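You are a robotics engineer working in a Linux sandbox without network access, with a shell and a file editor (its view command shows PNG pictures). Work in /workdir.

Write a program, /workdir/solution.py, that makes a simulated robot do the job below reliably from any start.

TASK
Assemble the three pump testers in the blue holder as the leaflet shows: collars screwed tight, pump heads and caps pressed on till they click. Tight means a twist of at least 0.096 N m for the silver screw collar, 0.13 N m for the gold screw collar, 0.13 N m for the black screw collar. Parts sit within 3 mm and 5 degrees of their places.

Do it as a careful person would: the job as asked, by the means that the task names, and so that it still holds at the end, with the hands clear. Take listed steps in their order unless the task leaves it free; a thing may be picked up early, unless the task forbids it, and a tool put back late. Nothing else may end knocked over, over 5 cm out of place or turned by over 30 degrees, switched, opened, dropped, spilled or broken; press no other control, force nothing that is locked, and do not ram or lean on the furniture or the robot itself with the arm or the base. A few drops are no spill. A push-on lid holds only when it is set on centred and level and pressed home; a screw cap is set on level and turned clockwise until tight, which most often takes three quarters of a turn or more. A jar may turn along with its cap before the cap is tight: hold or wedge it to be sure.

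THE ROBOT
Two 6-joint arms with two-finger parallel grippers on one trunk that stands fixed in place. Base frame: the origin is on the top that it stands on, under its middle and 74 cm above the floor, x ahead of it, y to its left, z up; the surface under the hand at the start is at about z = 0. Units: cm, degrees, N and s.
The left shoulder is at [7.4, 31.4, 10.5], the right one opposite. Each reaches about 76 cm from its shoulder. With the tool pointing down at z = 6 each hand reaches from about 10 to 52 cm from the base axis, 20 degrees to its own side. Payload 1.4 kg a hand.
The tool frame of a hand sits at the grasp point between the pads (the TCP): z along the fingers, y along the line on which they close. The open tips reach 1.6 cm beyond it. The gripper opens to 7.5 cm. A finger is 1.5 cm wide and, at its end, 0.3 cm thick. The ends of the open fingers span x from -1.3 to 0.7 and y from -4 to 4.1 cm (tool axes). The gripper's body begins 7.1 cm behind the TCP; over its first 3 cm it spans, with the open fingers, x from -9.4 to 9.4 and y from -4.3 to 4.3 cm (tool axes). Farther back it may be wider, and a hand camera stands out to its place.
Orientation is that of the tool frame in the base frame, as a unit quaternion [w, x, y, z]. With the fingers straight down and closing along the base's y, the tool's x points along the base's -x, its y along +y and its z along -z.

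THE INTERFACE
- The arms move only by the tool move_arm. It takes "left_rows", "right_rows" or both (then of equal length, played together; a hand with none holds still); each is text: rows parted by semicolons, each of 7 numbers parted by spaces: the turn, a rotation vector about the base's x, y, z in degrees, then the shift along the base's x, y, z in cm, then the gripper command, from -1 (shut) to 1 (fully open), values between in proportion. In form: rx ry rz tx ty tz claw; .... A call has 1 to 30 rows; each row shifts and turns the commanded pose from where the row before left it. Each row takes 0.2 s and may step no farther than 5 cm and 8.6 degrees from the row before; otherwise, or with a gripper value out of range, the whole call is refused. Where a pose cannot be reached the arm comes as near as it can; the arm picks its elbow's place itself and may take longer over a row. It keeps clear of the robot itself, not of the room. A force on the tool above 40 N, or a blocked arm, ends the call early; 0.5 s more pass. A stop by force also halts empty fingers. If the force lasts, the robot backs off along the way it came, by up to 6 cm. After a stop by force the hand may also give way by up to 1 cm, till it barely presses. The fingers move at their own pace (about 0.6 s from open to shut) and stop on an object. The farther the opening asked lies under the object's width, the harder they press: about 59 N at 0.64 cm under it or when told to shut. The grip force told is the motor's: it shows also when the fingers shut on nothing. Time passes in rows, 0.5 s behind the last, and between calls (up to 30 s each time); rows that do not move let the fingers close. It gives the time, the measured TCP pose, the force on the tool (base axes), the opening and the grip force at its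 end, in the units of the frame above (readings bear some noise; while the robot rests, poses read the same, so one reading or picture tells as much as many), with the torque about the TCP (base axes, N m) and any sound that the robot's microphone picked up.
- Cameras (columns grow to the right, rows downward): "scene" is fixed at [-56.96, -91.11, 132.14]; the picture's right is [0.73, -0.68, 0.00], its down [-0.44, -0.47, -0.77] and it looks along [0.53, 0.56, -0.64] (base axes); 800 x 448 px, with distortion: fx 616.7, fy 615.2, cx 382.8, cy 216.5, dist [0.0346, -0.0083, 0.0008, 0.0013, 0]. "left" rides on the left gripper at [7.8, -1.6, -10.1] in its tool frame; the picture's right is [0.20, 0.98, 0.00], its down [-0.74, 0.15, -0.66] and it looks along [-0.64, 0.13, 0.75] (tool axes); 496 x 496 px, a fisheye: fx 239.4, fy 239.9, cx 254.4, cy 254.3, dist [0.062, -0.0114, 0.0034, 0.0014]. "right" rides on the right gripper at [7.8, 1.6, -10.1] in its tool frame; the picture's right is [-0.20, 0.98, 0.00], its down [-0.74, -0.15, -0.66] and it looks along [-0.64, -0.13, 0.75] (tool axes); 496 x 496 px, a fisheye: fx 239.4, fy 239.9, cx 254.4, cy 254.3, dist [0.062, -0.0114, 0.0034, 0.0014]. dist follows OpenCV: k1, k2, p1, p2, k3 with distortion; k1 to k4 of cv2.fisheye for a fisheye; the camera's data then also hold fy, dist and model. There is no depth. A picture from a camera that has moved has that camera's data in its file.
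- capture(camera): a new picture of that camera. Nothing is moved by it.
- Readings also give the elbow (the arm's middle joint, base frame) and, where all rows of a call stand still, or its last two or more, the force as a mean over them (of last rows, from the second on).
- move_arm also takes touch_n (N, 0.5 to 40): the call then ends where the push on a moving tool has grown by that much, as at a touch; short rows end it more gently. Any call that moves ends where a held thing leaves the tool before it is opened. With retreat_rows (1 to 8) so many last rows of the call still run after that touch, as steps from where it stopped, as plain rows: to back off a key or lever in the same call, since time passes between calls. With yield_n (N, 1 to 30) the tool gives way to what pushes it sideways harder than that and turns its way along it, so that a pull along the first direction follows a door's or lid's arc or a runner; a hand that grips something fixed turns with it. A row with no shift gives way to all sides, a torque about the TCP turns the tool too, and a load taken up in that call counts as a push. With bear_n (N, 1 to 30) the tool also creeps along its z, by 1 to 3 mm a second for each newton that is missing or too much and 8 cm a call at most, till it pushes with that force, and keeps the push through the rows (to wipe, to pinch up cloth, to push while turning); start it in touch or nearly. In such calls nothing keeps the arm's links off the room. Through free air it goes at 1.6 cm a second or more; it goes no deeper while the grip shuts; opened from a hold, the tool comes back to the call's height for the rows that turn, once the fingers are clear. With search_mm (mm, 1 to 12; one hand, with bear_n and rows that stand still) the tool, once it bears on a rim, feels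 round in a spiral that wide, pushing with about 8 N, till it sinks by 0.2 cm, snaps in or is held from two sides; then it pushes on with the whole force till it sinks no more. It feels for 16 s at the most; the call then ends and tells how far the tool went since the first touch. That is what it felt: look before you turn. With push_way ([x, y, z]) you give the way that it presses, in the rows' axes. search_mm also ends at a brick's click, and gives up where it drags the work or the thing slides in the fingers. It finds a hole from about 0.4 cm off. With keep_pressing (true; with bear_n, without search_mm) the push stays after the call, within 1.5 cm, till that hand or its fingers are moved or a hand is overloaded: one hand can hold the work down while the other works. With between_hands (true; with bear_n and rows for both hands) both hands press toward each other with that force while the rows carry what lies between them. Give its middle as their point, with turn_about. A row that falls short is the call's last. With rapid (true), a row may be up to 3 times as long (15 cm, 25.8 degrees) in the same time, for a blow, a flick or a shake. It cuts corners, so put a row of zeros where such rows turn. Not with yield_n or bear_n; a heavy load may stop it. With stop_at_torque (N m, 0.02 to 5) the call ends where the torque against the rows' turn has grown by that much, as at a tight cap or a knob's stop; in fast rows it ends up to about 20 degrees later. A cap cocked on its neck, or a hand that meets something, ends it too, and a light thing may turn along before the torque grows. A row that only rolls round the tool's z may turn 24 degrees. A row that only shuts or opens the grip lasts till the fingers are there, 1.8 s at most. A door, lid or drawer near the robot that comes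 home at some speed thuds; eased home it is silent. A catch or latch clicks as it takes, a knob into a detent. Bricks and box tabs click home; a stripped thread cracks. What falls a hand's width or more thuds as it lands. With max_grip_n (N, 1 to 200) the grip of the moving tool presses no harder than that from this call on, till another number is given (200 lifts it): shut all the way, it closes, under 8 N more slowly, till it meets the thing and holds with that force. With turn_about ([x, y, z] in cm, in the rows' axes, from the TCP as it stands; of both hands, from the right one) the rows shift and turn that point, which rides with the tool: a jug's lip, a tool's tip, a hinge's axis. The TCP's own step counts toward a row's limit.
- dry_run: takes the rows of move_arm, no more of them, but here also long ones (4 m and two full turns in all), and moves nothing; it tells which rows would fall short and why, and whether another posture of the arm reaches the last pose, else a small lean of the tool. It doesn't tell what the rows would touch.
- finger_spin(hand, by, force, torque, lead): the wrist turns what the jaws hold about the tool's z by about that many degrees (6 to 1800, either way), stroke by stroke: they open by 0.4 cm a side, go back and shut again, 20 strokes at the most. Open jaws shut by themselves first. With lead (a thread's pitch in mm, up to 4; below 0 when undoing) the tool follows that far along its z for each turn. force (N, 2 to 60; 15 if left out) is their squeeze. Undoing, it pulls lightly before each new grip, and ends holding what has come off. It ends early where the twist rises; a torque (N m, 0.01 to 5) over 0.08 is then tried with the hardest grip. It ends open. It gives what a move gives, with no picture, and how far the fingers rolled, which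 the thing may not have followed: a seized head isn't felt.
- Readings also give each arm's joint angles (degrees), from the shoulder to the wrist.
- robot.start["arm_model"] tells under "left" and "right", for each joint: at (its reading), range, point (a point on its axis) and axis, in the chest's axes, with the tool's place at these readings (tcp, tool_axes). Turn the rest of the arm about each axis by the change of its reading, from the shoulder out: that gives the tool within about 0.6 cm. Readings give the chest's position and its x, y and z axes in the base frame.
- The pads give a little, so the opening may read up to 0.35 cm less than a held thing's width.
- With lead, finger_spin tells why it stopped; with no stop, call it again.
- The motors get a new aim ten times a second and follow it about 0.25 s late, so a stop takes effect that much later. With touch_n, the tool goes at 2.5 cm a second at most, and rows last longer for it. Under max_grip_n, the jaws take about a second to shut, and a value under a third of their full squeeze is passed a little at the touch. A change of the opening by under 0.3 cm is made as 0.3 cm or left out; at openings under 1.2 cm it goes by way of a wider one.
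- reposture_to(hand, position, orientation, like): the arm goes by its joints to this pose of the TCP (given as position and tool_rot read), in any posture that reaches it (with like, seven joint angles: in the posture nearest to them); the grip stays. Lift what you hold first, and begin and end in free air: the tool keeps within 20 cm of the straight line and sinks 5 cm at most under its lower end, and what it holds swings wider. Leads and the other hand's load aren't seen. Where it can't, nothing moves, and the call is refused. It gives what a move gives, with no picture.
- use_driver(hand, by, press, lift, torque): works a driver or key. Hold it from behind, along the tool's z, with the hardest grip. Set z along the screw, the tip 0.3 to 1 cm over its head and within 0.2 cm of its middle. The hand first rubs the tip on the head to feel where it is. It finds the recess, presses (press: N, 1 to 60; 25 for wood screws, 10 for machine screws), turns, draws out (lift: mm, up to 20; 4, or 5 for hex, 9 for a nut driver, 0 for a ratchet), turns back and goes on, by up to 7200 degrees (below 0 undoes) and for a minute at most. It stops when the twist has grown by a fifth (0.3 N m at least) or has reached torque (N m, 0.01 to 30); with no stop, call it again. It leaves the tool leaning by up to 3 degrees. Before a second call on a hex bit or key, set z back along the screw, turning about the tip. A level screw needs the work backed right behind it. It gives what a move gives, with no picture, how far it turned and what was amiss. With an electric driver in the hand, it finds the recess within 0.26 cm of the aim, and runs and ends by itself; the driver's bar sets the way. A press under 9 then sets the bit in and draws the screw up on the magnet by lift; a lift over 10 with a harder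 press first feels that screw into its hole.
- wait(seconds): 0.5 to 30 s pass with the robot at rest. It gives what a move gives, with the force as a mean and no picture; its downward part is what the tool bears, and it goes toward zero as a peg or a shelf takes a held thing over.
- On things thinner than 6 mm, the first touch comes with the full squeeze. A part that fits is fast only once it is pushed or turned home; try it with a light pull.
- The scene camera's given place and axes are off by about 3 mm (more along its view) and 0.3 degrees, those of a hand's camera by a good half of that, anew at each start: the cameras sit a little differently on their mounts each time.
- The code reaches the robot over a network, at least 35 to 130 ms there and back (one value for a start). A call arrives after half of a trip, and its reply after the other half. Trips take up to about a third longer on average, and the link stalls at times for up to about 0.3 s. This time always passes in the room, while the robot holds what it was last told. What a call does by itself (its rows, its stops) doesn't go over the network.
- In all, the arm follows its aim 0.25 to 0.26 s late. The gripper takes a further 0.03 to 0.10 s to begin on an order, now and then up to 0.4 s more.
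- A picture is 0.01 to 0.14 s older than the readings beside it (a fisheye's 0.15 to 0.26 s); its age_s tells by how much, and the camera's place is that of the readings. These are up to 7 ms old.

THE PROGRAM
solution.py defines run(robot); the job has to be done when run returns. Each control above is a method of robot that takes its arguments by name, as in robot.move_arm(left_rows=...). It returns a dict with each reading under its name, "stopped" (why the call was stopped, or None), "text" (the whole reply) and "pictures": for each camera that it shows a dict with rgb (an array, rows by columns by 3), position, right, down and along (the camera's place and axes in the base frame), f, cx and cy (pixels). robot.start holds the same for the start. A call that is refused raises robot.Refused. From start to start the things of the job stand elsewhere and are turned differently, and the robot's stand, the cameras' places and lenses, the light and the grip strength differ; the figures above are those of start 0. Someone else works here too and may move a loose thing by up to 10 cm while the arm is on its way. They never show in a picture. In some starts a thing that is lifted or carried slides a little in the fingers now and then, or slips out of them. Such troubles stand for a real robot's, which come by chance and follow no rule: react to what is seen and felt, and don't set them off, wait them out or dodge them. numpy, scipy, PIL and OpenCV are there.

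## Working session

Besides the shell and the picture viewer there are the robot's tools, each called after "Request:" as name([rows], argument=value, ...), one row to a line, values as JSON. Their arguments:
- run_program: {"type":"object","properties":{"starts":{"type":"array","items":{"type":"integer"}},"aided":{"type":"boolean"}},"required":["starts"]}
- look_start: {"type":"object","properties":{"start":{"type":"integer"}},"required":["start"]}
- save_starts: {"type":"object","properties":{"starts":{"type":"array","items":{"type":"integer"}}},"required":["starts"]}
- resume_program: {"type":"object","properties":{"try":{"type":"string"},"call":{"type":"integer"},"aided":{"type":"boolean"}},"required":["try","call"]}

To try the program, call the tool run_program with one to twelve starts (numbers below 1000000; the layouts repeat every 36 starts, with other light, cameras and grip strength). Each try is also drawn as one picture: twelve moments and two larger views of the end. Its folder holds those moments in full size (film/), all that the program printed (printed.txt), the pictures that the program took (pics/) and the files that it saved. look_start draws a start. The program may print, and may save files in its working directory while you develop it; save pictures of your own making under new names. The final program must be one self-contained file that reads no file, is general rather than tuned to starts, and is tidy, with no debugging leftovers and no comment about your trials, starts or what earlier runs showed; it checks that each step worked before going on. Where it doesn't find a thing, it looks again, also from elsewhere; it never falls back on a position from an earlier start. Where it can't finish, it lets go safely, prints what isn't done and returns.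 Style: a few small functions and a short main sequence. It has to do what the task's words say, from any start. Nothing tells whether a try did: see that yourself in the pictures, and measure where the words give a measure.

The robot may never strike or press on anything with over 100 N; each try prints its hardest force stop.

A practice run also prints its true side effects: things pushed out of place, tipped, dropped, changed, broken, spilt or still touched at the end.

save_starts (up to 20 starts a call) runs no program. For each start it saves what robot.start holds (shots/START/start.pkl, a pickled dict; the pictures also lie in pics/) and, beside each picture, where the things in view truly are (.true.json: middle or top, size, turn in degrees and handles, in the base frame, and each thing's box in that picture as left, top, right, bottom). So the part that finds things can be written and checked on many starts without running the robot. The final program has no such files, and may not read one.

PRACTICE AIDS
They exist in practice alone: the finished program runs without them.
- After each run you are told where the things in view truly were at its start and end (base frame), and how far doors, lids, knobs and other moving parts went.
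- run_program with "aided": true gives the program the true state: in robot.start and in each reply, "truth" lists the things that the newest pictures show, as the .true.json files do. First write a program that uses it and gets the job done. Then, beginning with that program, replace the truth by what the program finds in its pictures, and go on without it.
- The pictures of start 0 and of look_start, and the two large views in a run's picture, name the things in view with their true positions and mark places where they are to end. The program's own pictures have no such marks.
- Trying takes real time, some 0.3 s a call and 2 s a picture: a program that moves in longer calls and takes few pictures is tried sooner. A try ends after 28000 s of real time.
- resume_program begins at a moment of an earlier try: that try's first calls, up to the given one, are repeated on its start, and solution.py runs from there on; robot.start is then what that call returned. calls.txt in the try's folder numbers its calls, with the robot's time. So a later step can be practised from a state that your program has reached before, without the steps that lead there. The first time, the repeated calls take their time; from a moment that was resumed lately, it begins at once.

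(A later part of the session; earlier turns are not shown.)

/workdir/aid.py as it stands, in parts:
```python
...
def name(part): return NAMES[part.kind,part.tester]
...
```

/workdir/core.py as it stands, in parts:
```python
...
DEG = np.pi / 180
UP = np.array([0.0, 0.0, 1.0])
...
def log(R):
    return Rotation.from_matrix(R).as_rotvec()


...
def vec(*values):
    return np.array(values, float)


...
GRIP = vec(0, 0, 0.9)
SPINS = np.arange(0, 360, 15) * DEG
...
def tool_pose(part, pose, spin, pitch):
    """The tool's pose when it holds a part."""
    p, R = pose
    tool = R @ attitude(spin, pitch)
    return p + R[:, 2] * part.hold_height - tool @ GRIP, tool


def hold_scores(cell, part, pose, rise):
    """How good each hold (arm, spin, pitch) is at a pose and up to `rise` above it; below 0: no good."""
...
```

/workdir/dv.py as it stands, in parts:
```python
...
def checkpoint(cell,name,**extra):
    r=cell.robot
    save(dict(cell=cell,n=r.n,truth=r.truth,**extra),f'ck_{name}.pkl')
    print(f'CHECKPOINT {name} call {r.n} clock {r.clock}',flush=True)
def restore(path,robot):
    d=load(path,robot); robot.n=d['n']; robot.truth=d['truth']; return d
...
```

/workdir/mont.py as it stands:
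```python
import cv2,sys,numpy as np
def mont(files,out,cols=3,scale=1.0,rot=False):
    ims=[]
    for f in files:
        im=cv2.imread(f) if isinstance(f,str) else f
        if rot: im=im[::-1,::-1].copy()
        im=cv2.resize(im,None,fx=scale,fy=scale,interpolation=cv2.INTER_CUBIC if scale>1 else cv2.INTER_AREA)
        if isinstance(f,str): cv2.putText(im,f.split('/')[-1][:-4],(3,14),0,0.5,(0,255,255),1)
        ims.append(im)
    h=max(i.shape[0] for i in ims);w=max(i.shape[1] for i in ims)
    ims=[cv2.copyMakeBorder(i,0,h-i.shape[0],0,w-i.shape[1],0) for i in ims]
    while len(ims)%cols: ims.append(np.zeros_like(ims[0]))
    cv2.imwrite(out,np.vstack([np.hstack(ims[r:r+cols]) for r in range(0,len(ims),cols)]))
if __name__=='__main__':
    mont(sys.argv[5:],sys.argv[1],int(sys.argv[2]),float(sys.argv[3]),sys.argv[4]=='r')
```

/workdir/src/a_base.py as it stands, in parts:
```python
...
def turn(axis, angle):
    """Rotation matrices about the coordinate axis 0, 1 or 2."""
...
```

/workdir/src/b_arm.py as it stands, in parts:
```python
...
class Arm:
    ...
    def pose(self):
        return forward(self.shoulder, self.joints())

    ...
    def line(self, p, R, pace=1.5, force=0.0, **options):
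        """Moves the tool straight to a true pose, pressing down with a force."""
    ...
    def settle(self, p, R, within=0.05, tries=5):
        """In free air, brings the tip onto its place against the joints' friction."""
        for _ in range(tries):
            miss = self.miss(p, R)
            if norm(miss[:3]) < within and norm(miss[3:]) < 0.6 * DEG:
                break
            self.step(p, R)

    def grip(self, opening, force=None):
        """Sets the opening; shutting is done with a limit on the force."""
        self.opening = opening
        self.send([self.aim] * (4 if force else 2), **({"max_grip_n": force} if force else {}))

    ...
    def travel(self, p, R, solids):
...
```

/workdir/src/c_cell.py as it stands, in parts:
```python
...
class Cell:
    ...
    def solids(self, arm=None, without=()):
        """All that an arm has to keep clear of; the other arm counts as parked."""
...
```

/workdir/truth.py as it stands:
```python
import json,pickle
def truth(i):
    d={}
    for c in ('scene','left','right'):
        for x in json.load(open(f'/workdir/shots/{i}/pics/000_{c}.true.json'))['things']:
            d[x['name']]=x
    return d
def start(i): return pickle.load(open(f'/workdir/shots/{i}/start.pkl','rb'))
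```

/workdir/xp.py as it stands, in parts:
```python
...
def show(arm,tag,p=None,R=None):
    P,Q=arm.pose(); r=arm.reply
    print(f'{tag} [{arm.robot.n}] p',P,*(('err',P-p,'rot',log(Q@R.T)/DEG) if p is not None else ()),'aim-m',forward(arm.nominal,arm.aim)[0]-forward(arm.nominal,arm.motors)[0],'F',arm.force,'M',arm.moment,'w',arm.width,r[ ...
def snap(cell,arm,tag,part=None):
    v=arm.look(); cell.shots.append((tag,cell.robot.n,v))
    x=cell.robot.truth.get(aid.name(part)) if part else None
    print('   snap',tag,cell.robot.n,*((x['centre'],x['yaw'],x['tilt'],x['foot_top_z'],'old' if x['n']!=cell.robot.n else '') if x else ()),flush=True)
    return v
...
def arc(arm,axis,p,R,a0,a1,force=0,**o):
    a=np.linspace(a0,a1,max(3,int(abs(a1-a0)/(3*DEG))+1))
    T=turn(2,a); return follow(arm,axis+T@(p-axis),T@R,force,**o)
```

Request:
resume_program(try="009_start8", call=274, aided=true)

```text
start 8: the program ran to its end; ended at 573 s after 225 calls; force stops 0; side effects: none; picture: runs/010_start8/film.png
truly, at the start (base frame, cm): serum tester bottle middle [23.7, -30.2, 4.1], turned 106.0 degrees; short dip tube pump middle [38.0, 23.0, 8.5], turned -90.0 degrees; foundation tester bottle middle [24.4, -15.4, 4.6], turned 154.0 degrees; medium dip tube pump middle [38.0, 35.0, 8.0], turned -90.0 degrees; cleanser tester bottle middle [16.4, -46.8, 5.3], turned 94.0 degrees; long dip tube pump middle [38.0, 29.0, 7.3], turned -90.0 degrees; silver screw collar middle [19.0, -36.6, 0.9], turned 144.0 degrees; silver pump head middle [13.8, 33.4, 0.8], turned 65.0 degrees; silver rimmed cap middle [21.6, 14.8, 1.4], turned -132.0 degrees; gold screw collar middle [40.0, -10.9, 0.9], turned 102.0 degrees; gold pump head middle [13.1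, 21.5, 0.8], turned 108.0 degrees; gold rimmed cap middle [14.9, 0.9, 1.6], turned -13.0 degrees; black screw collar middle [15.9, -11.7, 0.9], turned -18.0 degrees; black pump head middle [23.4, 32.3, 0.8], turned -111.0 degrees; black rimmed cap middle [31.9, -39.1, 1.8], turned 144.0 degrees; tester leaflet middle [54.1, -23.4, 13.3], turned -90.0 degrees
truly, at the end (base frame, cm): serum tester bottle middle [31.6, 6.4, 4.7], turned 90.0 degrees; short dip tube pump middle [31.6, 6.4, 6.5], turned 172.0 degrees; foundation tester bottle middle [31.5, -2.1, 5.2], turned 90.0 degrees; medium dip tube pump middle [31.5, -2.0, 7.0], turned -168.0 degrees; cleanser tester bottle middle [31.6, -10.5, 5.9], turned 90.0 degrees; long dip tube pump middle [31.6, -10.5, 7.7], turned -121.0 degrees; silver screw collar middle [31.4, 6.3, 9.6], turned -52.0 degrees; silver pump head middle [13.8, 33.4, 0.8], turned 65.0 degrees; gold screw collar middle [31.4, -1.9, 10.6], turned 44.0 degrees; gold pump head middle [13.1, 21.5, 0.8], turned 108.0 degrees; black screw collar middle [31.6, -10.5, 11.4], turned -30.0 degrees; black pump head middle [23.4, 32.3, 0.8], turned -111.0 degrees; black rimmed cap middle [31.9, -39.1, 1.8], turned 144.0 degrees; tester leaflet middle [54.1, -23.4, 13.3], turned -90.0 degrees; carton leaflet middle [50.6, 21.0, 13.3], turned 90.0 degrees; brown shipping carton front top flap middle [70.1, -10.5, 0.2], turned to 0.0 degrees (shut 90.0, open 0.0)
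truly, parts that move: brown shipping carton back top flap turns from 90 (shut) to 0 (open) degrees: 0 at the start, 0 to 0 on the way, 0 at the end; brown shipping carton front top flap turns from 90 (shut) to 0 (open) degrees: 0 at the start, 0 to 0 on the way, 0 at the end; brown shipping carton right top flap turns from 90 (shut) to 0 (open) degrees: -0 at the start, -0 to -0 on the way, -0 at the end; brown shipping carton left top flap turns from 90 (shut) to 0 (open) degrees: 0 at the start, 0 to 0 on the way, 0 at the end
[ 0.5 -0.1  1.4] M [-0.01  0.    0.  ] w 2.94 16.4
   snap cleanser collar hover 483 [31.4, -10.6, 15.9] -31.0 0 [15.0, 16.9] 
   believed [ 31.46 -10.55  15.67] truth-believed [-0.06 -0.05  0.23]
z4.40 tipmiss [-0.06  0.02 -0.21] [484] p [ 31.44 -10.47  16.53] err [ 0.06 -0.03  0.21] rot [0.1  0.07 0.09] aim-m [ 0.08 -0.05  0.19] F [3.1 4.4 3.2] M [-0.12  0.07 -0.05] w 2.94 16.6
z3.70 tipmiss [ 0.08  0.   -0.03] [485] p [ 31.3  -10.45  15.66] err [-0.07 -0.01  0.03] rot [ 0.2   0.04 -0.16] aim-m [0.09 0.05 0.16] F [2.7 2.3 1.5] M [-0.05  0.04  0.02] w 2.94 16.7
z3.00 tipmiss [-0.    0.06 -0.05] [486] p [ 31.38 -10.51  14.97] err [ 0.   -0.07  0.05] rot [ 0.19 -0.   -0.32] aim-m [ 0.09 -0.01  0.14] F [2.7 2.5 1.8] M [-0.1   0.04  0.  ] w 2.94 16.7
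z2.30 tipmiss [0.07 0.04 0.35] [487] p [ 31.32 -10.48  13.88] err [-0.05 -0.04 -0.35] rot [ 0.11  0.44 -0.3 ] aim-m [0.11 0.09 0.16] F [-2.2  0.6 -0.1] M [-0.05 -0.05 -0.06] w 2.94 16.3
z1.70 tipmiss [-0.05 -0.06 -0.02] [488] p [ 31.43 -10.39  13.65] err [0.06 0.06 0.02] rot [ 0.17  0.04 -0.2 ] aim-m [ 0.04 -0.12  0.15] F [3.2 2.9 3.5] M [ 0.    0.02 -0.01] w 2.94 16.2
z1.30 tipmiss [ 0.02  0.02 -0.01] [489] p [ 31.36 -10.47  13.24] err [-0.02 -0.03  0.01] rot [ 0.17  0.02 -0.23] aim-m [ 0.12 -0.04  0.17] F [2.2 2.2 1.7] M [-0.04  0.06  0.  ] w 2.94 16.3
z0.90 tipmiss [-0.05  0.01  0.2 ] [490] p [ 31.43 -10.45  12.62] err [ 0.05 -0.01 -0.2 ] rot [ 0.18  0.03 -0.29] aim-m [ 0.07  0.03 -0.4 ] F [0.5 1.1 2.5] M [-0.05  0.06 -0.04] w 2.94 16.3
z0.50 tipmiss [-0.    0.06  0.05] [491] p [ 31.38 -10.51  12.38] err [ 0.01 -0.06 -0.05] rot [ 0.14  0.07 -0.31] aim-m [ 0.05  0.11 -0.16] F [3.5 4.2 4.6] M [-0.26  0.15 -0.08] w 2.94 15.9
z0.10 tipmiss [-0.07  0.07 -0.28] [492] p [ 31.45 -10.53  12.3 ] err [ 0.07 -0.08  0.28] rot [ 0.28  0.06 -0.36] aim-m [-0.    0.15 -0.87] F [1.7 1.1 6.8] M [-0.28  0.11 -0.03] w 2.97 16.8
z-0.30 tipmiss [-0.07  0.11 -0.67] [493] p [ 31.43 -10.56  12.29] err [ 0.06 -0.12  0.67] rot [ 0.37 -0.4  -0.31] aim-m [ 0.07  0.09 -1.29] F [ 4.3  2.5 10.6] M [-0.29  0.26 -0.03] w 2.97 16.1
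   snap cleanser collar in 495 [31.6, -10.6, 11.4] -32.0 0 [10.5, 12.3] 
released [496] p [ 31.2  -10.62  11.64] aim-m [ 0.31  0.14 -0.61] F [-0.7  0.5  1.7] M [-0.02  0.08  0.02] w 4.65 0.0
up [497] p [ 31.12 -10.79  16.6 ] aim-m [-0.    0.06 -0.04] F [-2.6 -1.8 -2.4] M [ 0.04 -0.05 -0.03] w 4.65 0.1
   snap cleanser collar done 499 [31.6, -10.5, 11.4] -30.0 0 [10.5, 12.3] 
CHECKPOINT collars_on call 499 clock 572.9
```

```bash
cd /workdir && grep -v "^settled\|^down\|^hover" runs/010_start8/printed.txt | sed -e 's/aim-m \[[^]]*\]//; s/ rot \[[^]]*\]//; s/ M \[[^]]*\]//; s/ err \[[^]]*\]//' | cut -c1-150 | head -120; ls runs/010_start8/pics/*.png | tr '\n' ' ' | sed 's#runs/010_start8/pics/##g'
```

```text
foundation pump left 29.999999999999996 90.0 0.966025403784437 [31.6 -2.   9.8]
   snap foundation pump over 282 [38.0, 35.0, 8.0] -90.0 0 [2.5, 13.4] 
   snap foundation pump at 290 [38.0, 35.0, 8.0] -90.0 0 [2.5, 13.4] 
gripped [291] p [37.63 35.17 12.55]  F [-0.6  0.3  0.7] w 1.08 24.8
   snap foundation pump gripped 293 [38.0, 34.9, 8.0] -92.0 0 [2.5, 13.4] 
lifted [294] p [37.64 35.27 21.5 ]  F [-2.1 -0.8 -2.4] w 1.08 23.7
   snap foundation pump lifted 296 [37.9, 35.0, 16.9] -92.0 0 [11.4, 22.3] 
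   believed [38.02 35.18 16.89] truth-believed [-0.12 -0.18  0.01]
   snap foundation pump hover 304 [31.5, -2.0, 16.1] -167.0 1 [10.6, 21.5] 
   believed [31.66 -2.01 16.32] truth-believed [-0.16  0.01 -0.22]
   snap foundation pump half 307 [31.3, -2.0, 10.1] -167.0 1 [4.7, 15.6] 
z3.00 tipmiss [ 0.04 -0.03  0.01] [308] p [31.57 -1.57 14.64]  F [ 5.1 -5.6  3.1] w 1.08 24.6
z2.50 tipmiss [-0.02  0.04  0.04] [309] p [31.62 -1.64 14.11]  F [ 1.6 -2.8  1.1] w 1.08 24.7
z1.80 tipmiss [-0.02 -0.02  0.01] [310] p [31.62 -1.56 13.44]  F [ 3.6 -3.   2.2] w 1.08 24.7
z1.10 tipmiss [0.1  0.11 0.28] [311] p [31.5  -1.7  12.48]  F [ 1.7 -2.2  0.5] w 1.08 24.1
z0.40 tipmiss [0.05 0.06 0.18] [312] p [31.55 -1.65 11.88]  F [ 0.5 -0.5  1.6] w 1.08 24.4
z-0.30 tipmiss [ 0.    0.11 -0.39] [313] p [31.6  -1.69 11.74]  F [ 1.  -0.4  6.5] w 1.08 24.4
   snap foundation pump in 315 [31.5, -2.1, 7.0] -166.0 1 [1.5, 12.5] 
released [316] p [31.55 -1.69 11.8 ]  F [ 0.7 -0.4  0.9] w 2.76 0.1
up [317] p [31.45 -1.62 15.31]  F [-2.2  1.7 -1.5] w 2.76 0.2
   snap foundation pump done 319 [31.5, -2.1, 7.0] -167.0 0 [1.5, 12.4] 
cleanser pump left 35.0 105.0 0.850170551597658 [ 31.59 -10.5   11.2 ]
   snap cleanser pump over 327 [38.0, 29.0, 7.3] -90.0 0 [1.1, 13.4] 
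   snap cleanser pump at 335 [38.0, 29.0, 7.3] -90.0 0 [1.1, 13.4] 
gripped [336] p [37.74 29.39 12.46]  F [-1.2  0.  -0.6] w 1.08 25.2
   snap cleanser pump gripped 338 [38.0, 29.0, 7.3] -90.0 1 [1.1, 13.5] 
lifted [339] p [37.59 29.47 22.8 ]  F [-3.  -1.8 -4. ] w 1.05 19.7
   snap cleanser pump lifted 341 [37.7, 29.0, 17.6] -90.0 1 [11.4, 23.8] 
   believed [37.93 29.12 17.58] truth-believed [-0.23 -0.12  0.02]
   snap cleanser pump hover 349 [31.3, -10.5, 18.3] -121.0 1 [12.1, 24.5] 
   believed [ 31.57 -10.41  18.53] truth-believed [-0.27 -0.09 -0.23]
   snap cleanser pump half 352 [31.3, -10.5, 10.9] -121.0 2 [4.7, 17.1] 
z3.00 tipmiss [-0.04  0.04  0.01] [353] p [ 31.53 -10.12  15.96]  F [ 1.2 -4.3  1.6] w 1.08 20.0
z2.50 tipmiss [-0.01 -0.04  0.02] [354] p [ 31.48 -10.01  15.44]  F [ 3.4 -5.8  2.9] w 1.08 19.9
z1.80 tipmiss [-0.08  0.19 -0.23] [355] p [ 31.54 -10.24  14.99]  F [ 1.1 -1.8  0.4] w 1.08 19.0
z1.10 tipmiss [-0.17 -0.03 -0.2 ] [356] p [ 31.63 -10.02  14.26]  F [ 2.  -2.6  1.7] w 1.08 19.4
z0.40 tipmiss [-0.06  0.   -0.14] [357] p [ 31.52 -10.06  13.5 ]  F [ 3.  -2.9  1.3] w 1.08 19.7
z-0.30 tipmiss [-0.22  0.04 -0.35] [358] p [ 31.68 -10.08  13.01]  F [-0.9  0.3  0. ] w 1.08 19.8
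   snap cleanser pump in 360 [31.6, -10.6, 7.7] -121.0 1 [1.5, 13.8] 
released [361] p [ 31.68 -10.07  13.  ]  F [ 1.  -0.2  0.9] w 2.76 0.1
up [362] p [ 31.9  -10.2   17.74]  F [-3.9  5.  -3.4] w 2.76 0.1
   snap cleanser pump done 364 [31.6, -10.6, 7.7] -121.0 0 [1.5, 13.8] 
CHECKPOINT pumps call 364 clock 433.2
serum collar right 14.999999999999998 195.0 0.9400000000000001 [31.61  6.5   7.4 ]
   snap serum collar over 373 [19.0, -36.6, 0.9] 144.0 0 [0.0, 1.8] 
   snap serum collar at 381 [19.0, -36.6, 0.9] 144.0 0 [0.0, 1.8] 
gripped [382] p [ 19.18 -36.42   2.12]  F [-0.4  1.5 -0.7] w 2.27 16.8
   snap serum collar gripped 384 [19.0, -36.6, 0.9] 144.0 0 [0.0, 1.8] 
lifted [385] p [ 19.16 -36.46   6.23]  F [ 0.3  0.9 -1.4] w 2.27 16.3
   snap serum collar lifted 387 [19.1, -36.7, 5.0] 144.0 0 [4.1, 6.0] 
   believed [ 18.96 -36.62   5.  ] truth-believed [ 0.14 -0.08  0.  ]
   snap serum collar hover 392 [31.3, 6.5, 13.6] -60.0 2 [12.7, 14.6] 
   believed [31.65  6.48 13.47] truth-believed [-0.35  0.02  0.13]
z4.40 tipmiss [ 0.12 -0.1   0.07] [393] p [31.25  6.54 13.87]  F [2.7 4.5 0.9] w 2.27 17.0
z3.70 tipmiss [-0.    0.02  0.06] [394] p [31.36  6.43 13.18]  F [3.4 5.  2.3] w 2.27 16.6
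z3.00 tipmiss [-0.03 -0.07 -0.08] [395] p [31.4   6.5  12.62]  F [2.8 4.5 0.9] w 2.27 16.7
z2.30 tipmiss [-0.05 -0.14 -0.14] [396] p [31.41  6.58 11.97]  F [2.7 3.7 1.6] w 2.27 16.6
z1.70 tipmiss [-0.01  0.04  0.05] [397] p [31.38  6.4  11.19]  F [0.  0.1 0.2] w 2.27 16.6
z1.30 tipmiss [-0.06 -0.14 -0.17] [398] p [31.41  6.57 11.01]  F [2.7 4.6 1.9] w 2.27 17.1
z0.90 tipmiss [-0.08 -0.08 -0.54] [399] p [31.42  6.49 10.97]  F [3.5 6.3 4.1] w 2.27 16.3
z0.50 tipmiss [-0.01 -0.11 -0.9 ] [400] p [31.35  6.51 10.93]  F [2.2 4.6 4.7] w 2.27 16.7
z0.10 tipmiss [-0.03 -0.1  -1.25] [401] p [31.36  6.5  10.88]  F [-0.5  0.3  4.1] w 2.27 16.4
z-0.30 tipmiss [-0.05 -0.1  -1.64] [402] p [31.38  6.48 10.87]  F [2.1 2.8 6.4] w 2.27 17.1
   snap serum collar in 404 [31.4, 6.6, 9.9] -60.0 3 [8.9, 10.9] 
released [405] p [31.28  6.33 10.33]  F [-0.4 -0.1  2.4] w 4.09 0.1
up [406] p [31.3   6.29 16.39]  F [-3.7 -4.  -3.2] w 4.09 0.1
   snap serum collar done 408 [31.4, 6.3, 9.6] -52.0 17 [8.3, 11.0] 
foundation collar right 10.0 180.0 0.8088043471712636 [31.6 -2.   8.4]
   snap foundation collar over 416 [40.0, -10.9, 0.9] 102.0 0 [0.0, 1.8] 
   snap foundation collar at 423 [40.0, -10.9, 0.9] 102.0 0 [0.0, 1.8] 
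gripped [424] p [ 39.93 -11.06   2.17]  F [-0.7 -0.5  2.1] w 2.62 16.5
   snap foundation collar gripped 426 [40.0, -10.9, 0.9] 102.0 0 [0.0, 1.8] 
lifted [427] p [ 39.96 -10.98   5.58]  F [-0.5  0.4 -2. ] w 2.62 16.4
   snap foundation collar lifted 429 [40.0, -10.9, 4.2] 102.0 1 [3.3, 5.2] 
   believed [ 40.04 -10.85   4.32] truth-believed [-0.04 -0.05 -0.12]
   snap foundation collar hover 437 [31.3, -1.9, 14.4] 44.0 1 [13.4, 15.3] 
   believed [31.6  -1.98 14.54] truth-believed [-0.3   0.08 -0.14]
z4.40 tipmiss [ 0.09  0.1  -0.03] [438] p [31.34 -2.09 15.  ]  F [3.  3.8 1.9] w 2.62 16.1
z3.70 tipmiss [ 0.14  0.04 -0.04] [439] p [31.29 -2.04 14.3 ]  F [3.7 3.4 3. ] w 2.62 16.4
z3.00 tipmiss [ 0.04  0.03 -0.09] [440] p [31.39 -2.03 13.65]  F [2.6 3.9 2.4] w 2.62 15.9
z2.30 tipmiss [ 0.07  0.01 -0.18] [441] p [31.36 -2.01 13.04]  F [3.9 4.1 2.1] w 2.62 15.6
z1.70 tipmiss [ 0.05 -0.01 -0.16] [442] p [31.38 -1.99 12.42]  F [2.1 3.  1.7] w 2.62 15.9
z1.30 tipmiss [ 0.01  0.01 -0.44] [443] p [31.42 -2.01 12.31]  F [2.  3.9 2.7] w 2.62 15.8
z0.90 tipmiss [ 0.04 -0.01 -0.84] [444] p [31.37 -2.02 12.3 ]  F [3.2 3.4 4. ] w 2.62 16.0
z0.50 tipmiss [ 0.03 -0.06 -1.11] [445] p [31.36 -1.97 12.17]  F [-1.1 -0.9  5.8] w 2.62 16.0
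z0.10 tipmiss [-0.01 -0.04 -1.48] [446] p [31.4  -2.   12.14]  F [1.9 2.4 7.8] w 2.62 17.2
z-0.30 tipmiss [-0.02 -0.11 -1.8 ] [447] p [31.39 -1.94 12.06]  F [ 2.8  2.9 11.2] w 2.62 17.7
   snap foundation collar in 449 [31.4, -1.9, 10.9] 42.0 3 [9.9, 11.9] 
released [450] p [31.31 -2.13 10.91]  F [-0.5 -0.6  1.5] w 4.3 0.1
up [451] p [31.13 -2.27 16.24]  F [-2.4 -3.  -2.5] w 4.3 0.0
   snap foundation collar done 453 [31.4, -1.9, 10.6] 44.0 17 [9.2, 12.1] 
cleanser collar right 10.0 165.0 1.0 [ 31.59 -10.5    9.8 ]
   snap cleanser collar over 461 [15.9, -11.7, 0.9] -18.0 0 [0.0, 1.8] 
   snap cleanser collar at 469 [15.9, -11.7, 0.9] -18.0 0 [0.0, 1.8] 
gripped [470] p [ 15.68 -11.84   2.12]  F [0.7 0.7 1.7] w 2.94 16.2
   snap cleanser collar gripped 472 [15.9, -11.9, 0.9] -19.0 0 [0.0, 1.8] 
lifted [473] p [ 15.8  -11.92   5.96]  F [-0.3  1.2 -2.2] w 2.94 16.5
   snap cleanser collar lifted 475 [15.9, -12.0, 4.7] -19.0 0 [3.8, 5.7] 
   believed [ 16.02 -11.92   4.74] truth-believed [-0.12 -0.08 -0.04]
   snap cleanser collar hover 483 [31.4, -10.6, 15.9] -31.0 0 [15.0, 16.9] 
   believed [ 31.46 -10.55  15.67] truth-believed [-0.06 -0.05  0.23]
z4.40 tipmiss [-0.06  0.02 -0.21] [484] p [ 31.44 -10.47  16.53]  F [3.1 4.4 3.2] w 2.94 16.6
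z3.70 tipmiss [ 0.08  0.   -0.03] [485] p [ 31.3  -10.45  15.66]  F [2.7 2.3 1.5] w 2.94 16.7
z3.00 tipmiss [-0.    0.06 -0.05] [486] p [ 31.38 -10.51  14.97]  F [2.7 2.5 1.8] w 2.94 16.7
z2.30 tipmiss [0.07 0.04 0.35] [487] p [ 31.32 -10.48  13.88]  F [-2.2  0.6 -0.1] w 2.94 16.3
z1.70 tipmiss [-0.05 -0.06 -0.02] [488] p [ 31.43 -10.39  13.65]  F [3.2 2.9 3.5] w 2.94 16.2
z1.30 tipmiss [ 0.02  0.02 -0.01] [489] p [ 31.36 -10.47  13.24]  F [2.2 2.2 1.7] w 2.94 16.3
z0.90 tipmiss [-0.05  0.01  0.2 ] [490] p [ 31.43 -10.45  12.62]  F [0.5 1.1 2.5] w 2.94 16.3
z0.50 tipmiss [-0.    0.06  0.05] [491] p [ 31.38 -10.51  12.38]  F [3.5 4.2 4.6] w 2.94 15.9
z0.10 tipmiss [-0.07  0.07 -0.28] [492] p [ 31.45 -10.53  12.3 ]  F [1.7 1.1 6.8] w 2.97 16.8
z-0.30 tipmiss [-0.07  0.11 -0.67] [493] p [ 31.43 -10.56  12.29]  F [ 4.3  2.5 10.6] w 2.97 16.1
   snap cleanser collar in 495 [31.6, -10.6, 11.4] -32.0 0 [10.5, 12.3] 
released [496] p [ 31.2  -10.62  11.64]  F [-0.7  0.5  1.7] w 4.65 0.0
up [497] p [ 31.12 -10.79  16.6 ]  F [-2.6 -1.8 -2.4] w 4.65 0.1
   snap cleanser collar done 499 [31.6, -10.5, 11.4] -30.0 0 [10.5, 12.3] 
CHECKPOINT collars_on call 499 clock 572.9
313_left.png 321_left.png 330_left.png 333_left.png 336_left.png 345_left.png 348_left.png 356_left.png 360_left.png 369_left.png 377_left.png 380_left.png 384_left.png 392_left.png 395_left.png 403_left.png 408_left.png 417_right.png 425_right.png 429_right.png 432_right.png 437_right.png 449_right.png 454_right.png 462_right.png 469_right.png 472_right.png 475_right.png 484_right.png 496_right.png 500_right.png 509_right.png 517_right.png 520_right.png 523_right.png 531_right.png 544_right.png 548_right.png 
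```

```bash
cd /workdir && cat > crop.py <<'EOF'
import cv2,sys,numpy as np
from mont import mont
# crop.py out cols scale x0 y0 x1 y1 files (coords in the upright picture)
out,cols,sc=sys.argv[1],int(sys.argv[2]),float(sys.argv[3]); x0,y0,x1,y1=map(int,sys.argv[4:8])
ims=[]
for f in sys.argv[8:]:
    im=cv2.imread(f)[::-1,::-1][y0:y1,x0:x1]; im=cv2.resize(im,None,fx=sc,fy=sc,interpolation=cv2.INTER_CUBIC)
    im=(255*(im/255.)**0.75).astype(np.uint8)
    cv2.putText(im,f.split('/')[-1][:-4],(3,14),0,0.5,(0,255,255),1); ims.append(im)
mont(ims,out,cols)
EOF
P=runs/010_start8/pics; python3 crop.py v/m.png 4 2.5 170 200 320 390 $P/{429,437,449,454,472,484,496,500,520,531,544,548}_right.png
```

```text
(no output)
```

View /workdir/v/m.png

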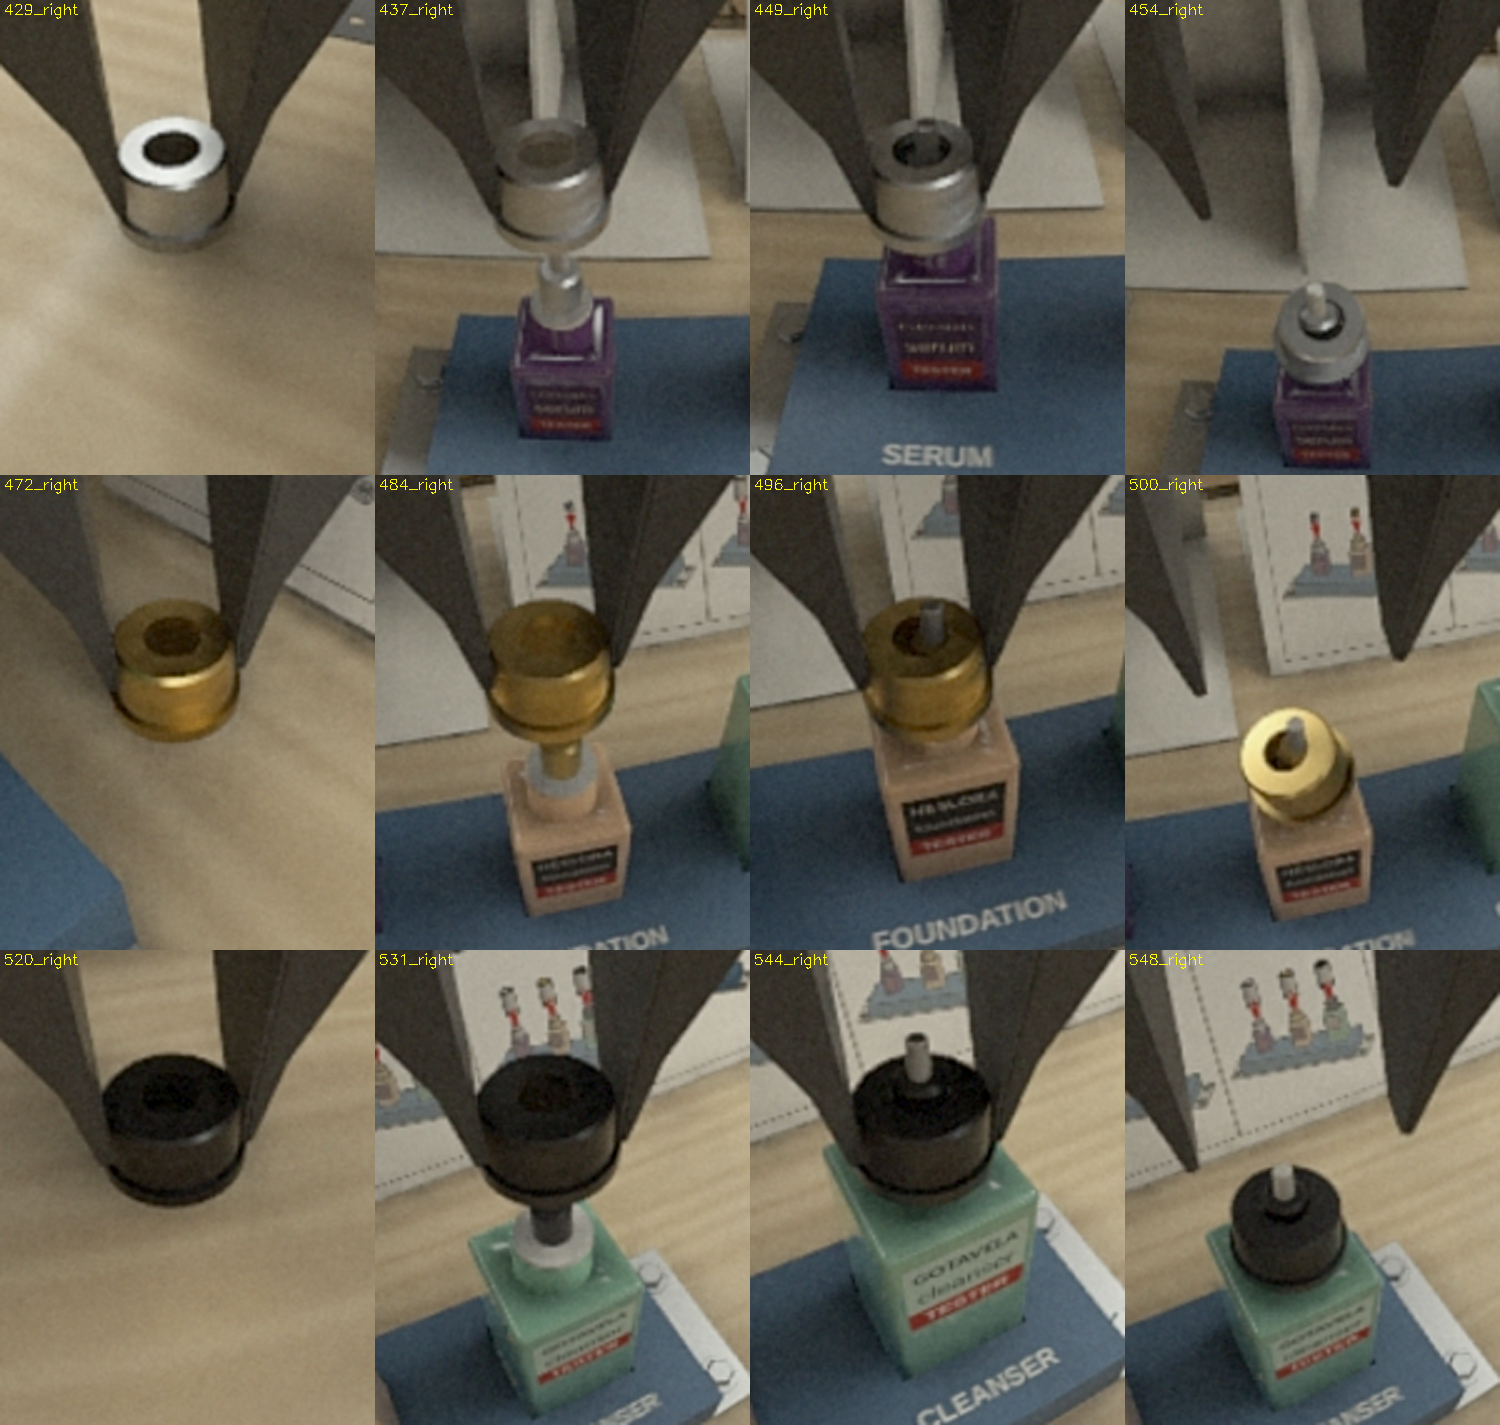

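```bash
cd /workdir && cat > solution.py <<'EOF'
import sys;sys.path.insert(0,'/workdir')
from xp import *
@guard
def run(robot):
    cell=dv.restore('/workdir/runs/010_start8/ck_collars_on.pkl',robot)['cell']; cell.shots=[]
    part=cell.parts[8]; part.p=vec(31.6,-10.5,10.5); arm=cell.arms[1]
    sc=hold_scores(cell,part,(part.p,part.R),3)[:,:,2]; print(sc)
    ok=np.flatnonzero(sc[1]>0.3); print(SPINS[ok]/DEG)
    hi=SPINS[ok].max(); lo=SPINS[ok].min()
    mid=(hi+lo)/2; hi=mid+45*DEG
    p,R=tool_pose(part,(part.p,part.R),hi,0); axis=part.p+UP*1.3; arm.tip=GRIP.copy()
    arm.opening=part.hold_width+1.2
    arm.travel(p+UP*4,R,cell.solids(arm)); arm.settle(p+UP*4,R); arm.line(p+UP*.3,R); arm.settle(p,R); snap(cell,arm,'at',part)
    for stroke in range(6):
        arm.grip(0,20); show(arm,'gripped',p,R)
        for a in range(0,90,15):
            arc(arm,axis,p,R,-a*DEG,-(a+15)*DEG,3,pace=2.5)
            P,Q=arm.pose(); print(stroke,a+15,'tip',P+Q@GRIP-axis,'yawlag',log(Q@(turn(2,-(a+15)*DEG)@R).T)/DEG,'lag',(arm.aim-arm.motors)/DEG,'F',arm.force,'M',arm.moment,arm.width,flush=True)
        snap(cell,arm,'turned',part)
        arm.grip(part.hold_width+1.0)
        z=robot.truth[aid.name(part)]['foot_top_z'][0]; dz=z-part.p[2]; part.p[2]=z; p=p+UP*dz; axis=axis+UP*dz
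        arc(arm,axis,p,R,-90*DEG,0,0,pace=2.5); arm.settle(p,R)
        dv.checkpoint(cell,f'stroke{stroke}',p=p,R=R,axis=axis)
EOF
```

```text
(no output)
```

Request:
resume_program(try="010_start8", call=499, aided=true)

```text
start 8: the program ran to its end; ended at 692 s after 97 calls; force stops 0; side effects: none; picture: runs/011_start8/film.png
truly, at the start (base frame, cm): serum tester bottle middle [23.7, -30.2, 4.1], turned 106.0 degrees; short dip tube pump middle [38.0, 23.0, 8.5], turned -90.0 degrees; foundation tester bottle middle [24.4, -15.4, 4.6], turned 154.0 degrees; medium dip tube pump middle [38.0, 35.0, 8.0], turned -90.0 degrees; cleanser tester bottle middle [16.4, -46.8, 5.3], turned 94.0 degrees; long dip tube pump middle [38.0, 29.0, 7.3], turned -90.0 degrees; silver screw collar middle [19.0, -36.6, 0.9], turned 144.0 degrees; silver pump head middle [13.8, 33.4, 0.8], turned 65.0 degrees; silver rimmed cap middle [21.6, 14.8, 1.4], turned -132.0 degrees; gold screw collar middle [40.0, -10.9, 0.9], turned 102.0 degrees; gold pump head middle [13.1, 21.5, 0.8], turned 108.0 degrees; gold rimmed cap middle [14.9, 0.9, 1.6], turned -13.0 degrees; black screw collar middle [15.9, -11.7, 0.9], turned -18.0 degrees; black pump head middle [23.4, 32.3, 0.8], turned -111.0 degrees; black rimmed cap middle [31.9, -39.1, 1.8], turned 144.0 degrees; tester leaflet middle [54.1, -23.4, 13.3], turned -90.0 degrees
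truly, at the end (base frame, cm): serum tester bottle middle [31.6, 6.4, 4.7], turned 90.0 degrees; short dip tube pump middle [31.7, 6.4, 6.5], turned 169.0 degrees; foundation tester bottle middle [31.5, -2.1, 5.2], turned 90.0 degrees; medium dip tube pump middle [31.5, -2.0, 7.0], turned -169.0 degrees; cleanser tester bottle middle [31.6, -10.5, 5.9], turned 88.0 degrees; long dip tube pump middle [31.6, -10.5, 7.7], turned -123.0 degrees; silver screw collar middle [31.8, 6.4, 9.6], turned -62.0 degrees; silver pump head middle [13.8, 33.4, 0.8], turned 65.0 degrees; silver rimmed cap middle [21.6, 14.8, 1.4], turned -132.0 degrees; gold screw collar middle [31.4, -1.9, 10.6], turned 42.0 degrees; gold pump head middle [13.1, 21.5, 0.8], turned 108.0 degrees; gold rimmed cap middle [14.9, 0.9, 1.6], turned -13.0 degrees; black screw collar middle [31.6, -10.5, 10.9], turned 157.0 degrees; black pump head middle [23.4, 32.3, 0.8], turned -111.0 degrees; black rimmed cap middle [31.9, -39.1, 1.8], turned 144.0 degrees; tester leaflet middle [54.1, -23.4, 13.3], turned -90.0 degrees
truly, parts that move: brown shipping carton front top flap turns from 90 (shut) to 0 (open) degrees: 0 at the start, 0 to 0 on the way, 0 at the end
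4  0.4  1.7] M [ 0.01 -0.02  0.03] 2.97
3 90 tip [ 0.21 -0.06 -0.01] yawlag [-0.72 -0.49  0.28] lag [-0.34 -0.56  1.33 -1.12 -0.24  0.66] F [2.8 2.8 2.8] M [-0.09 -0.05  0.09] 2.97
   snap turned 564 [31.6, -10.5, 11.1] -24.0 0 [10.2, 12.0] 
CHECKPOINT stroke3 call 568 clock 656.6
gripped [569] p [ 31.68 -10.39  12.54] err [0.08 0.11 0.14] rot [ 0.07 -0.41 -0.28] aim-m [ 0.08 -0.2  -0.05] F [-0.2  0.7 -0.4] M [-0.02  0.   -0.02] w 2.83 16.2
4 15 tip [0.11 0.05 0.05] yawlag [ 0.04 -0.27  0.08] lag [-0.36  1.17  0.29  0.21 -0.4   0.69] F [-3.4 -3.   1.9] M [-0.03 -0.01  0.01] 2.83
4 30 tip [0.2  0.05 0.02] yawlag [-0.09 -0.42  0.18] lag [-0.38  1.06  0.37  0.08 -0.42  0.76] F [-2.7 -1.7  1.3] M [-0.01  0.03  0.06] 2.83
4 45 tip [0.22 0.02 0.05] yawlag [-0.02 -0.68  0.07] lag [-0.36  0.59  0.54 -0.19 -0.35  0.66] F [-0.7 -0.8  1.5] M [-0.12  0.04  0.02] 2.83
4 60 tip [0.26 0.02 0.08] yawlag [-0.3  -0.68 -0.16] lag [-0.41 -0.34  1.23 -0.89 -0.39  0.37] F [3.4 1.8 4.3] M [-0.12  0.    0.06] 2.83
4 75 tip [ 0.24 -0.07  0.06] yawlag [-0.36 -0.64  0.1 ] lag [-0.36 -0.28  1.14 -0.95 -0.24  0.67] F [2.9 1.9 4.8] M [-0.14  0.01  0.06] 2.83
4 90 tip [ 0.24 -0.16  0.06] yawlag [-0.36 -0.82 -0.2 ] lag [-0.27  0.02  0.81 -0.71 -0.18  0.45] F [3.1 2.7 5.5] M [-0.23  0.03  0.04] 2.83
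   snap turned 577 [31.6, -10.6, 11.0] -114.0 1 [10.1, 12.0] 
CHECKPOINT stroke4 call 584 clock 676.1
gripped [585] p [ 31.65 -10.46  12.03] err [ 0.05  0.04 -0.27] rot [-0.57  0.1  -0.38] aim-m [ 0.05 -0.27 -0.23] F [ 0.5 -0.4  1. ] M [-0.02  0.02  0.02] w 2.94 16.8
5 15 tip [ 0.04 -0.02 -0.3 ] yawlag [-0.33  0.17 -0.28] lag [-0.47  0.67 -0.19  0.12 -0.37  0.45] F [-3.2 -2.8  0.2] M [ 0.03 -0.03  0.04] 2.94
5 30 tip [ 0.08  0.01 -0.32] yawlag [-0.33  0.15 -0.52] lag [-0.43  0.56 -0.11  0.01 -0.23  0.22] F [ 0.3 -0.4  1.3] M [-0.07  0.09  0.12] 2.94
5 45 tip [ 0.09 -0.   -0.28] yawlag [-0.35 -0.17 -0.29] lag [-0.54  0.18  0.11 -0.13 -0.29  0.33] F [2.4 1.5 1.2] M [-0.03  0.14  0.09] 2.94
5 60 tip [ 0.13 -0.01 -0.28] yawlag [-0.3  -0.03 -0.27] lag [-0.45 -0.61  0.71 -0.52  0.    0.43] F [3.5 2.1 1.2] M [0.   0.08 0.07] 2.94
5 75 tip [ 0.22  0.   -0.3 ] yawlag [-0.36 -0.1  -0.16] lag [-0.44 -0.78  0.91 -0.53  0.07  0.53] F [3.8 3.5 3.5] M [0.01 0.04 0.06] 2.94
5 90 tip [ 0.18 -0.05 -0.28] yawlag [-0.48 -0.29 -0.3 ] lag [-0.51 -0.51  0.64 -0.36  0.01  0.31] F [4.3 1.7 0.2] M [0.   0.   0.08] 2.94
   snap turned 593 [31.6, -10.5, 11.0] 157.0 0 [10.0, 11.9] 
CHECKPOINT stroke5 call 596 clock 692.1
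```

```bash
cd /workdir && cut -c1-200 runs/011_start8/printed.txt | sed 's/  */ /g'
```

```text
[[-0. -0. -0. -0. -0. -0. -0. -0. -0. -0. -0. -0. -0. -0. -0. -0. -0. -0. -0. -0. -0. -0. -0. -0. ]
 [-0. -0. -0. -0. -0. -0. -0. 0.88 0.88 0.88 0.85 0.8 0.75 0.71 0.69 0.69 0.71 0.74 0.79 0.84 0.88 0.88 0.88 -0. ]]
[105. 120. 135. 150. 165. 180. 195. 210. 225. 240. 255. 270. 285. 300. 315. 330.]
 snap at 513 [31.6, -10.5, 11.4] -29.0 0 [10.5, 12.3] 
gripped [514] p [ 31.67 -10.45 12.94] err [0.07 0.05 0.24] rot [ 0.46 -0.66 -0.18] aim-m [0.15 0.04 0.53] F [ 0.8 0. -0.2] M [0.02 0.03 0. ] w 2.87 16.4
0 15 tip [ 0.11 -0.03 0.14] yawlag [-0.08 -0.29 0.47] lag [-0.07 1.09 0.21 -0.02 -0.35 0.97] F [-3.5 -3.4 0.5] M [0.07 0. 0.11] 2.83
0 30 tip [ 0.13 -0.01 0.12] yawlag [-0.29 -0.36 0.37] lag [-0.17 0.92 0.38 -0.29 -0.38 0.75] F [ 1.1 -0.7 2.5] M [-0.01 0.04 0.09] 2.83
0 45 tip [0.14 0. 0.11] yawlag [-0.18 -0.67 0.34] lag [-0.23 0.69 0.77 -0.42 -0.32 0.64] F [2.3 0.6 5.1] M [-0.08 0.11 0.12] 2.83
0 60 tip [ 0.14 -0.02 0.12] yawlag [-0.14 -0.76 0.21] lag [-0.19 0.35 1.32 -0.73 -0.15 0.55] F [2.9 2.9 6.8] M [ 0.01 -0.04 0.13] 2.83
0 75 tip [ 0.13 -0.03 0.09] yawlag [-0.42 -0.9 0.51] lag [-0.38 0.31 1.33 -0.78 -0.29 0.65] F [2.1 1.6 5.6] M [ 0.01 -0.03 0.09] 2.83
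0 90 tip [ 0.17 -0.06 0.06] yawlag [-0.32 -0.86 0.12] lag [-0.2 0.34 1.25 -0.63 -0.02 0.43] F [-0.6 -0.6 4.5] M [-0.02 -0.05 0.06] 2.83
 snap turned 522 [31.6, -10.5, 11.3] -117.0 0 [10.4, 12.2] 
CHECKPOINT stroke0 call 529 clock 607.3
gripped [530] p [ 31.52 -10.46 12.51] err [-0.08 0.04 -0.09] rot [-0.11 -0.25 0.09] aim-m [-0.11 -0.18 0.32] F [3.3 1.7 1.5] M [-0.02 0.04 -0.03] w 2.94 16.9
1 15 tip [-0.03 -0.05 -0.19] yawlag [-0.31 0.27 0.39] lag [-0.06 0.95 -0.11 0.14 -0.23 0.9 ] F [-2.8 -3.5 0. ] M [0.06 0. 0.06] 2.94
1 30 tip [-0.03 0.01 -0.18] yawlag [-0.61 0.02 0.47] lag [-0.35 0.86 0.01 -0.07 -0.48 0.67] F [-1.2 -1.7 1.6] M [0.06 0.1 0.08] 2.94
1 45 tip [-0.06 -0.02 -0.19] yawlag [-0.49 -0.1 0.46] lag [-0.33 0.36 0.11 -0.33 -0.3 0.67] F [-0.3 -0.5 1.2] M [0. 0.11 0.09] 2.94
1 60 tip [-0.01 0.02 -0.16] yawlag [-0.37 -0.24 0.26] lag [-0.31 -0.35 0.58 -0.65 -0.12 0.47] F [3.2 1.8 4. ] M [0. 0.1 0.09] 2.94
1 75 tip [ 0.04 -0. -0.17] yawlag [-0.56 -0.15 0.35] lag [-0.29 -0.6 0.88 -0.9 -0.06 0.57] F [ 1.3 -0.1 0.8] M [0.02 0.06 0.08] 2.94
1 90 tip [ 0.12 -0.03 -0.2 ] yawlag [-0.51 -0.07 0.29] lag [-0.14 -0.73 1. -0.88 0.17 0.66] F [3.9 2.1 2. ] M [-0.05 -0.02 0.06] 2.94
 snap turned 538 [31.6, -10.5, 11.2] 154.0 0 [10.3, 12.2] 
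CHECKPOINT stroke1 call 542 clock 623.7
gripped [543] p [ 31.62 -10.49 12.48] err [ 0.02 0.01 -0.02] rot [-0.13 -0.22 -0.1 ] aim-m [-0.16 -0.21 0.3 ] F [3.2 1.6 0.1] M [-0.04 0.08 -0.03] w 2.83 16.6
2 15 tip [-0.03 -0.05 -0.14] yawlag [-0.13 -0.09 0.57] lag [-0.2 1.34 -0.49 0.5 -0.34 1.06] F [-2.6 -3. 1.5] M [-0.07 0.12 0.05] 2.83
2 30 tip [ 0.03 0.07 -0.12] yawlag [-0.45 0. 0.19] lag [-0.33 0.77 0.24 -0.12 -0.36 0.53] F [0.4 0.1 2.9] M [-0.03 0.05 0.08] 2.83
2 45 tip [ 0.01 -0. -0.12] yawlag [-0.45 0. 0.25] lag [-0.29 0.14 0.61 -0.58 -0.2 0.63] F [1.8 0.8 4.1] M [-0.07 0.04 0.09] 2.83
2 60 tip [ 0. 0. -0.1] yawlag [-0.37 -0.6 0.23] lag [-0.45 -0.12 0.65 -0.48 -0.34 0.43] F [ 0.8 -1. 2.6] M [0.05 0.06 0.1 ] 2.83
2 75 tip [ 0.05 -0.01 -0.11] yawlag [-0.5 -0.36 0.48] lag [-0.39 -0.46 1.06 -0.84 -0.14 0.73] F [3.6 2.3 3.7] M [-0.02 0.02 0.1 ] 2.83
2 90 tip [ 0.07 -0.01 -0.12] yawlag [-0.64 -0.17 0.26] lag [-0.37 -0.7 1.33 -1.04 -0. 0.52] F [2.5 1. 2.8] M [ 0. -0.01 0.05] 2.83
 snap turned 551 [31.5, -10.5, 11.2] 65.0 0 [10.2, 12.1] 
CHECKPOINT stroke2 call 555 clock 640.0
gripped [556] p [ 31.75 -10.37 12.56] err [0.15 0.13 0.06] rot [ 0.11 -0.33 0.39] aim-m [ 0.03 0.03 -0.17] F [ 0.4 -0.4 0.1] M [ 0.01 -0.06 -0.08] w 2.97 16.8
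3 15 tip [ 0.02 0.07 -0.02] yawlag [ 0.02 -0.65 0.02] lag [-0.42 1.56 -0.36 0.76 -0.61 0.38] F [-1.7 -2.4 1.1] M [0. 0.12 0.08] 2.97
3 30 tip [ 0.09 0.06 -0.04] yawlag [-0.21 -0.46 0.16] lag [-0.36 1.17 0.06 0.25 -0.48 0.56] F [-0.7 -0.7 1.4] M [0.03 0. 0.09] 2.97
3 45 tip [ 0.16 0. -0.05] yawlag [-0.32 -0.5 0.43] lag [-0.32 0.42 0.48 -0.28 -0.42 0.86] F [-1.4 -0.8 0.1] M [-0.06 0.08 0.09] 2.97
3 60 tip [ 0.21 -0.01 -0.01] yawlag [-0.4 -0.71 0.14] lag [-0.31 -0.26 0.93 -0.71 -0.43 0.56] F [1.3 1.2 1.8] M [-0.02 0.03 0.07] 2.97
3 75 tip [ 0.18 -0.04 -0.02] yawlag [-0.42 -0.68 0.15] lag [-0.31 -0.19 0.85 -0.75 -0.26 0.56] F [-0.4 0.4 1.7] M [ 0.01 -0.02 0.03] 2.97
3 90 tip [ 0.21 -0.06 -0.01] yawlag [-0.72 -0.49 0.28] lag [-0.34 -0.56 1.33 -1.12 -0.24 0.66] F [2.8 2.8 2.8] M [-0.09 -0.05 0.09] 2.97
 snap turned 564 [31.6, -10.5, 11.1] -24.0 0 [10.2, 12.0] 
CHECKPOINT stroke3 call 568 clock 656.6
gripped [569] p [ 31.68 -10.39 12.54] err [0.08 0.11 0.14] rot [ 0.07 -0.41 -0.28] aim-m [ 0.08 -0.2 -0.05] F [-0.2 0.7 -0.4] M [-0.02 0. -0.02] w 2.83 16.2
4 15 tip [0.11 0.05 0.05] yawlag [ 0.04 -0.27 0.08] lag [-0.36 1.17 0.29 0.21 -0.4 0.69] F [-3.4 -3. 1.9] M [-0.03 -0.01 0.01] 2.83
4 30 tip [0.2 0.05 0.02] yawlag [-0.09 -0.42 0.18] lag [-0.38 1.06 0.37 0.08 -0.42 0.76] F [-2.7 -1.7 1.3] M [-0.01 0.03 0.06] 2.83
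4 45 tip [0.22 0.02 0.05] yawlag [-0.02 -0.68 0.07] lag [-0.36 0.59 0.54 -0.19 -0.35 0.66] F [-0.7 -0.8 1.5] M [-0.12 0.04 0.02] 2.83
4 60 tip [0.26 0.02 0.08] yawlag [-0.3 -0.68 -0.16] lag [-0.41 -0.34 1.23 -0.89 -0.39 0.37] F [3.4 1.8 4.3] M [-0.12 0. 0.06] 2.83
4 75 tip [ 0.24 -0.07 0.06] yawlag [-0.36 -0.64 0.1 ] lag [-0.36 -0.28 1.14 -0.95 -0.24 0.67] F [2.9 1.9 4.8] M [-0.14 0.01 0.06] 2.83
4 90 tip [ 0.24 -0.16 0.06] yawlag [-0.36 -0.82 -0.2 ] lag [-0.27 0.02 0.81 -0.71 -0.18 0.45] F [3.1 2.7 5.5] M [-0.23 0.03 0.04] 2.83
 snap turned 577 [31.6, -10.6, 11.0] -114.0 1 [10.1, 12.0] 
CHECKPOINT stroke4 call 584 clock 676.1
gripped [585] p [ 31.65 -10.46 12.03] err [ 0.05 0.04 -0.27] rot [-0.57 0.1 -0.38] aim-m [ 0.05 -0.27 -0.23] F [ 0.5 -0.4 1. ] M [-0.02 0.02 0.02] w 2.94 16.8
5 15 tip [ 0.04 -0.02 -0.3 ] yawlag [-0.33 0.17 -0.28] lag [-0.47 0.67 -0.19 0.12 -0.37 0.45] F [-3.2 -2.8 0.2] M [ 0.03 -0.03 0.04] 2.94
5 30 tip [ 0.08 0.01 -0.32] yawlag [-0.33 0.15 -0.52] lag [-0.43 0.56 -0.11 0.01 -0.23 0.22] F [ 0.3 -0.4 1.3] M [-0.07 0.09 0.12] 2.94
5 45 tip [ 0.09 -0. -0.28] yawlag [-0.35 -0.17 -0.29] lag [-0.54 0.18 0.11 -0.13 -0.29 0.33] F [2.4 1.5 1.2] M [-0.03 0.14 0.09] 2.94
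5 60 tip [ 0.13 -0.01 -0.28] yawlag [-0.3 -0.03 -0.27] lag [-0.45 -0.61 0.71 -0.52 0. 0.43] F [3.5 2.1 1.2] M [0. 0.08 0.07] 2.94
5 75 tip [ 0.22 0. -0.3 ] yawlag [-0.36 -0.1 -0.16] lag [-0.44 -0.78 0.91 -0.53 0.07 0.53] F [3.8 3.5 3.5] M [0.01 0.04 0.06] 2.94
5 90 tip [ 0.18 -0.05 -0.28] yawlag [-0.48 -0.29 -0.3 ] lag [-0.51 -0.51 0.64 -0.36 0.01 0.31] F [4.3 1.7 0.2] M [0. 0. 0.08] 2.94
 snap turned 593 [31.6, -10.5, 11.0] 157.0 0 [10.0, 11.9] 
CHECKPOINT stroke5 call 596 clock 692.1
```

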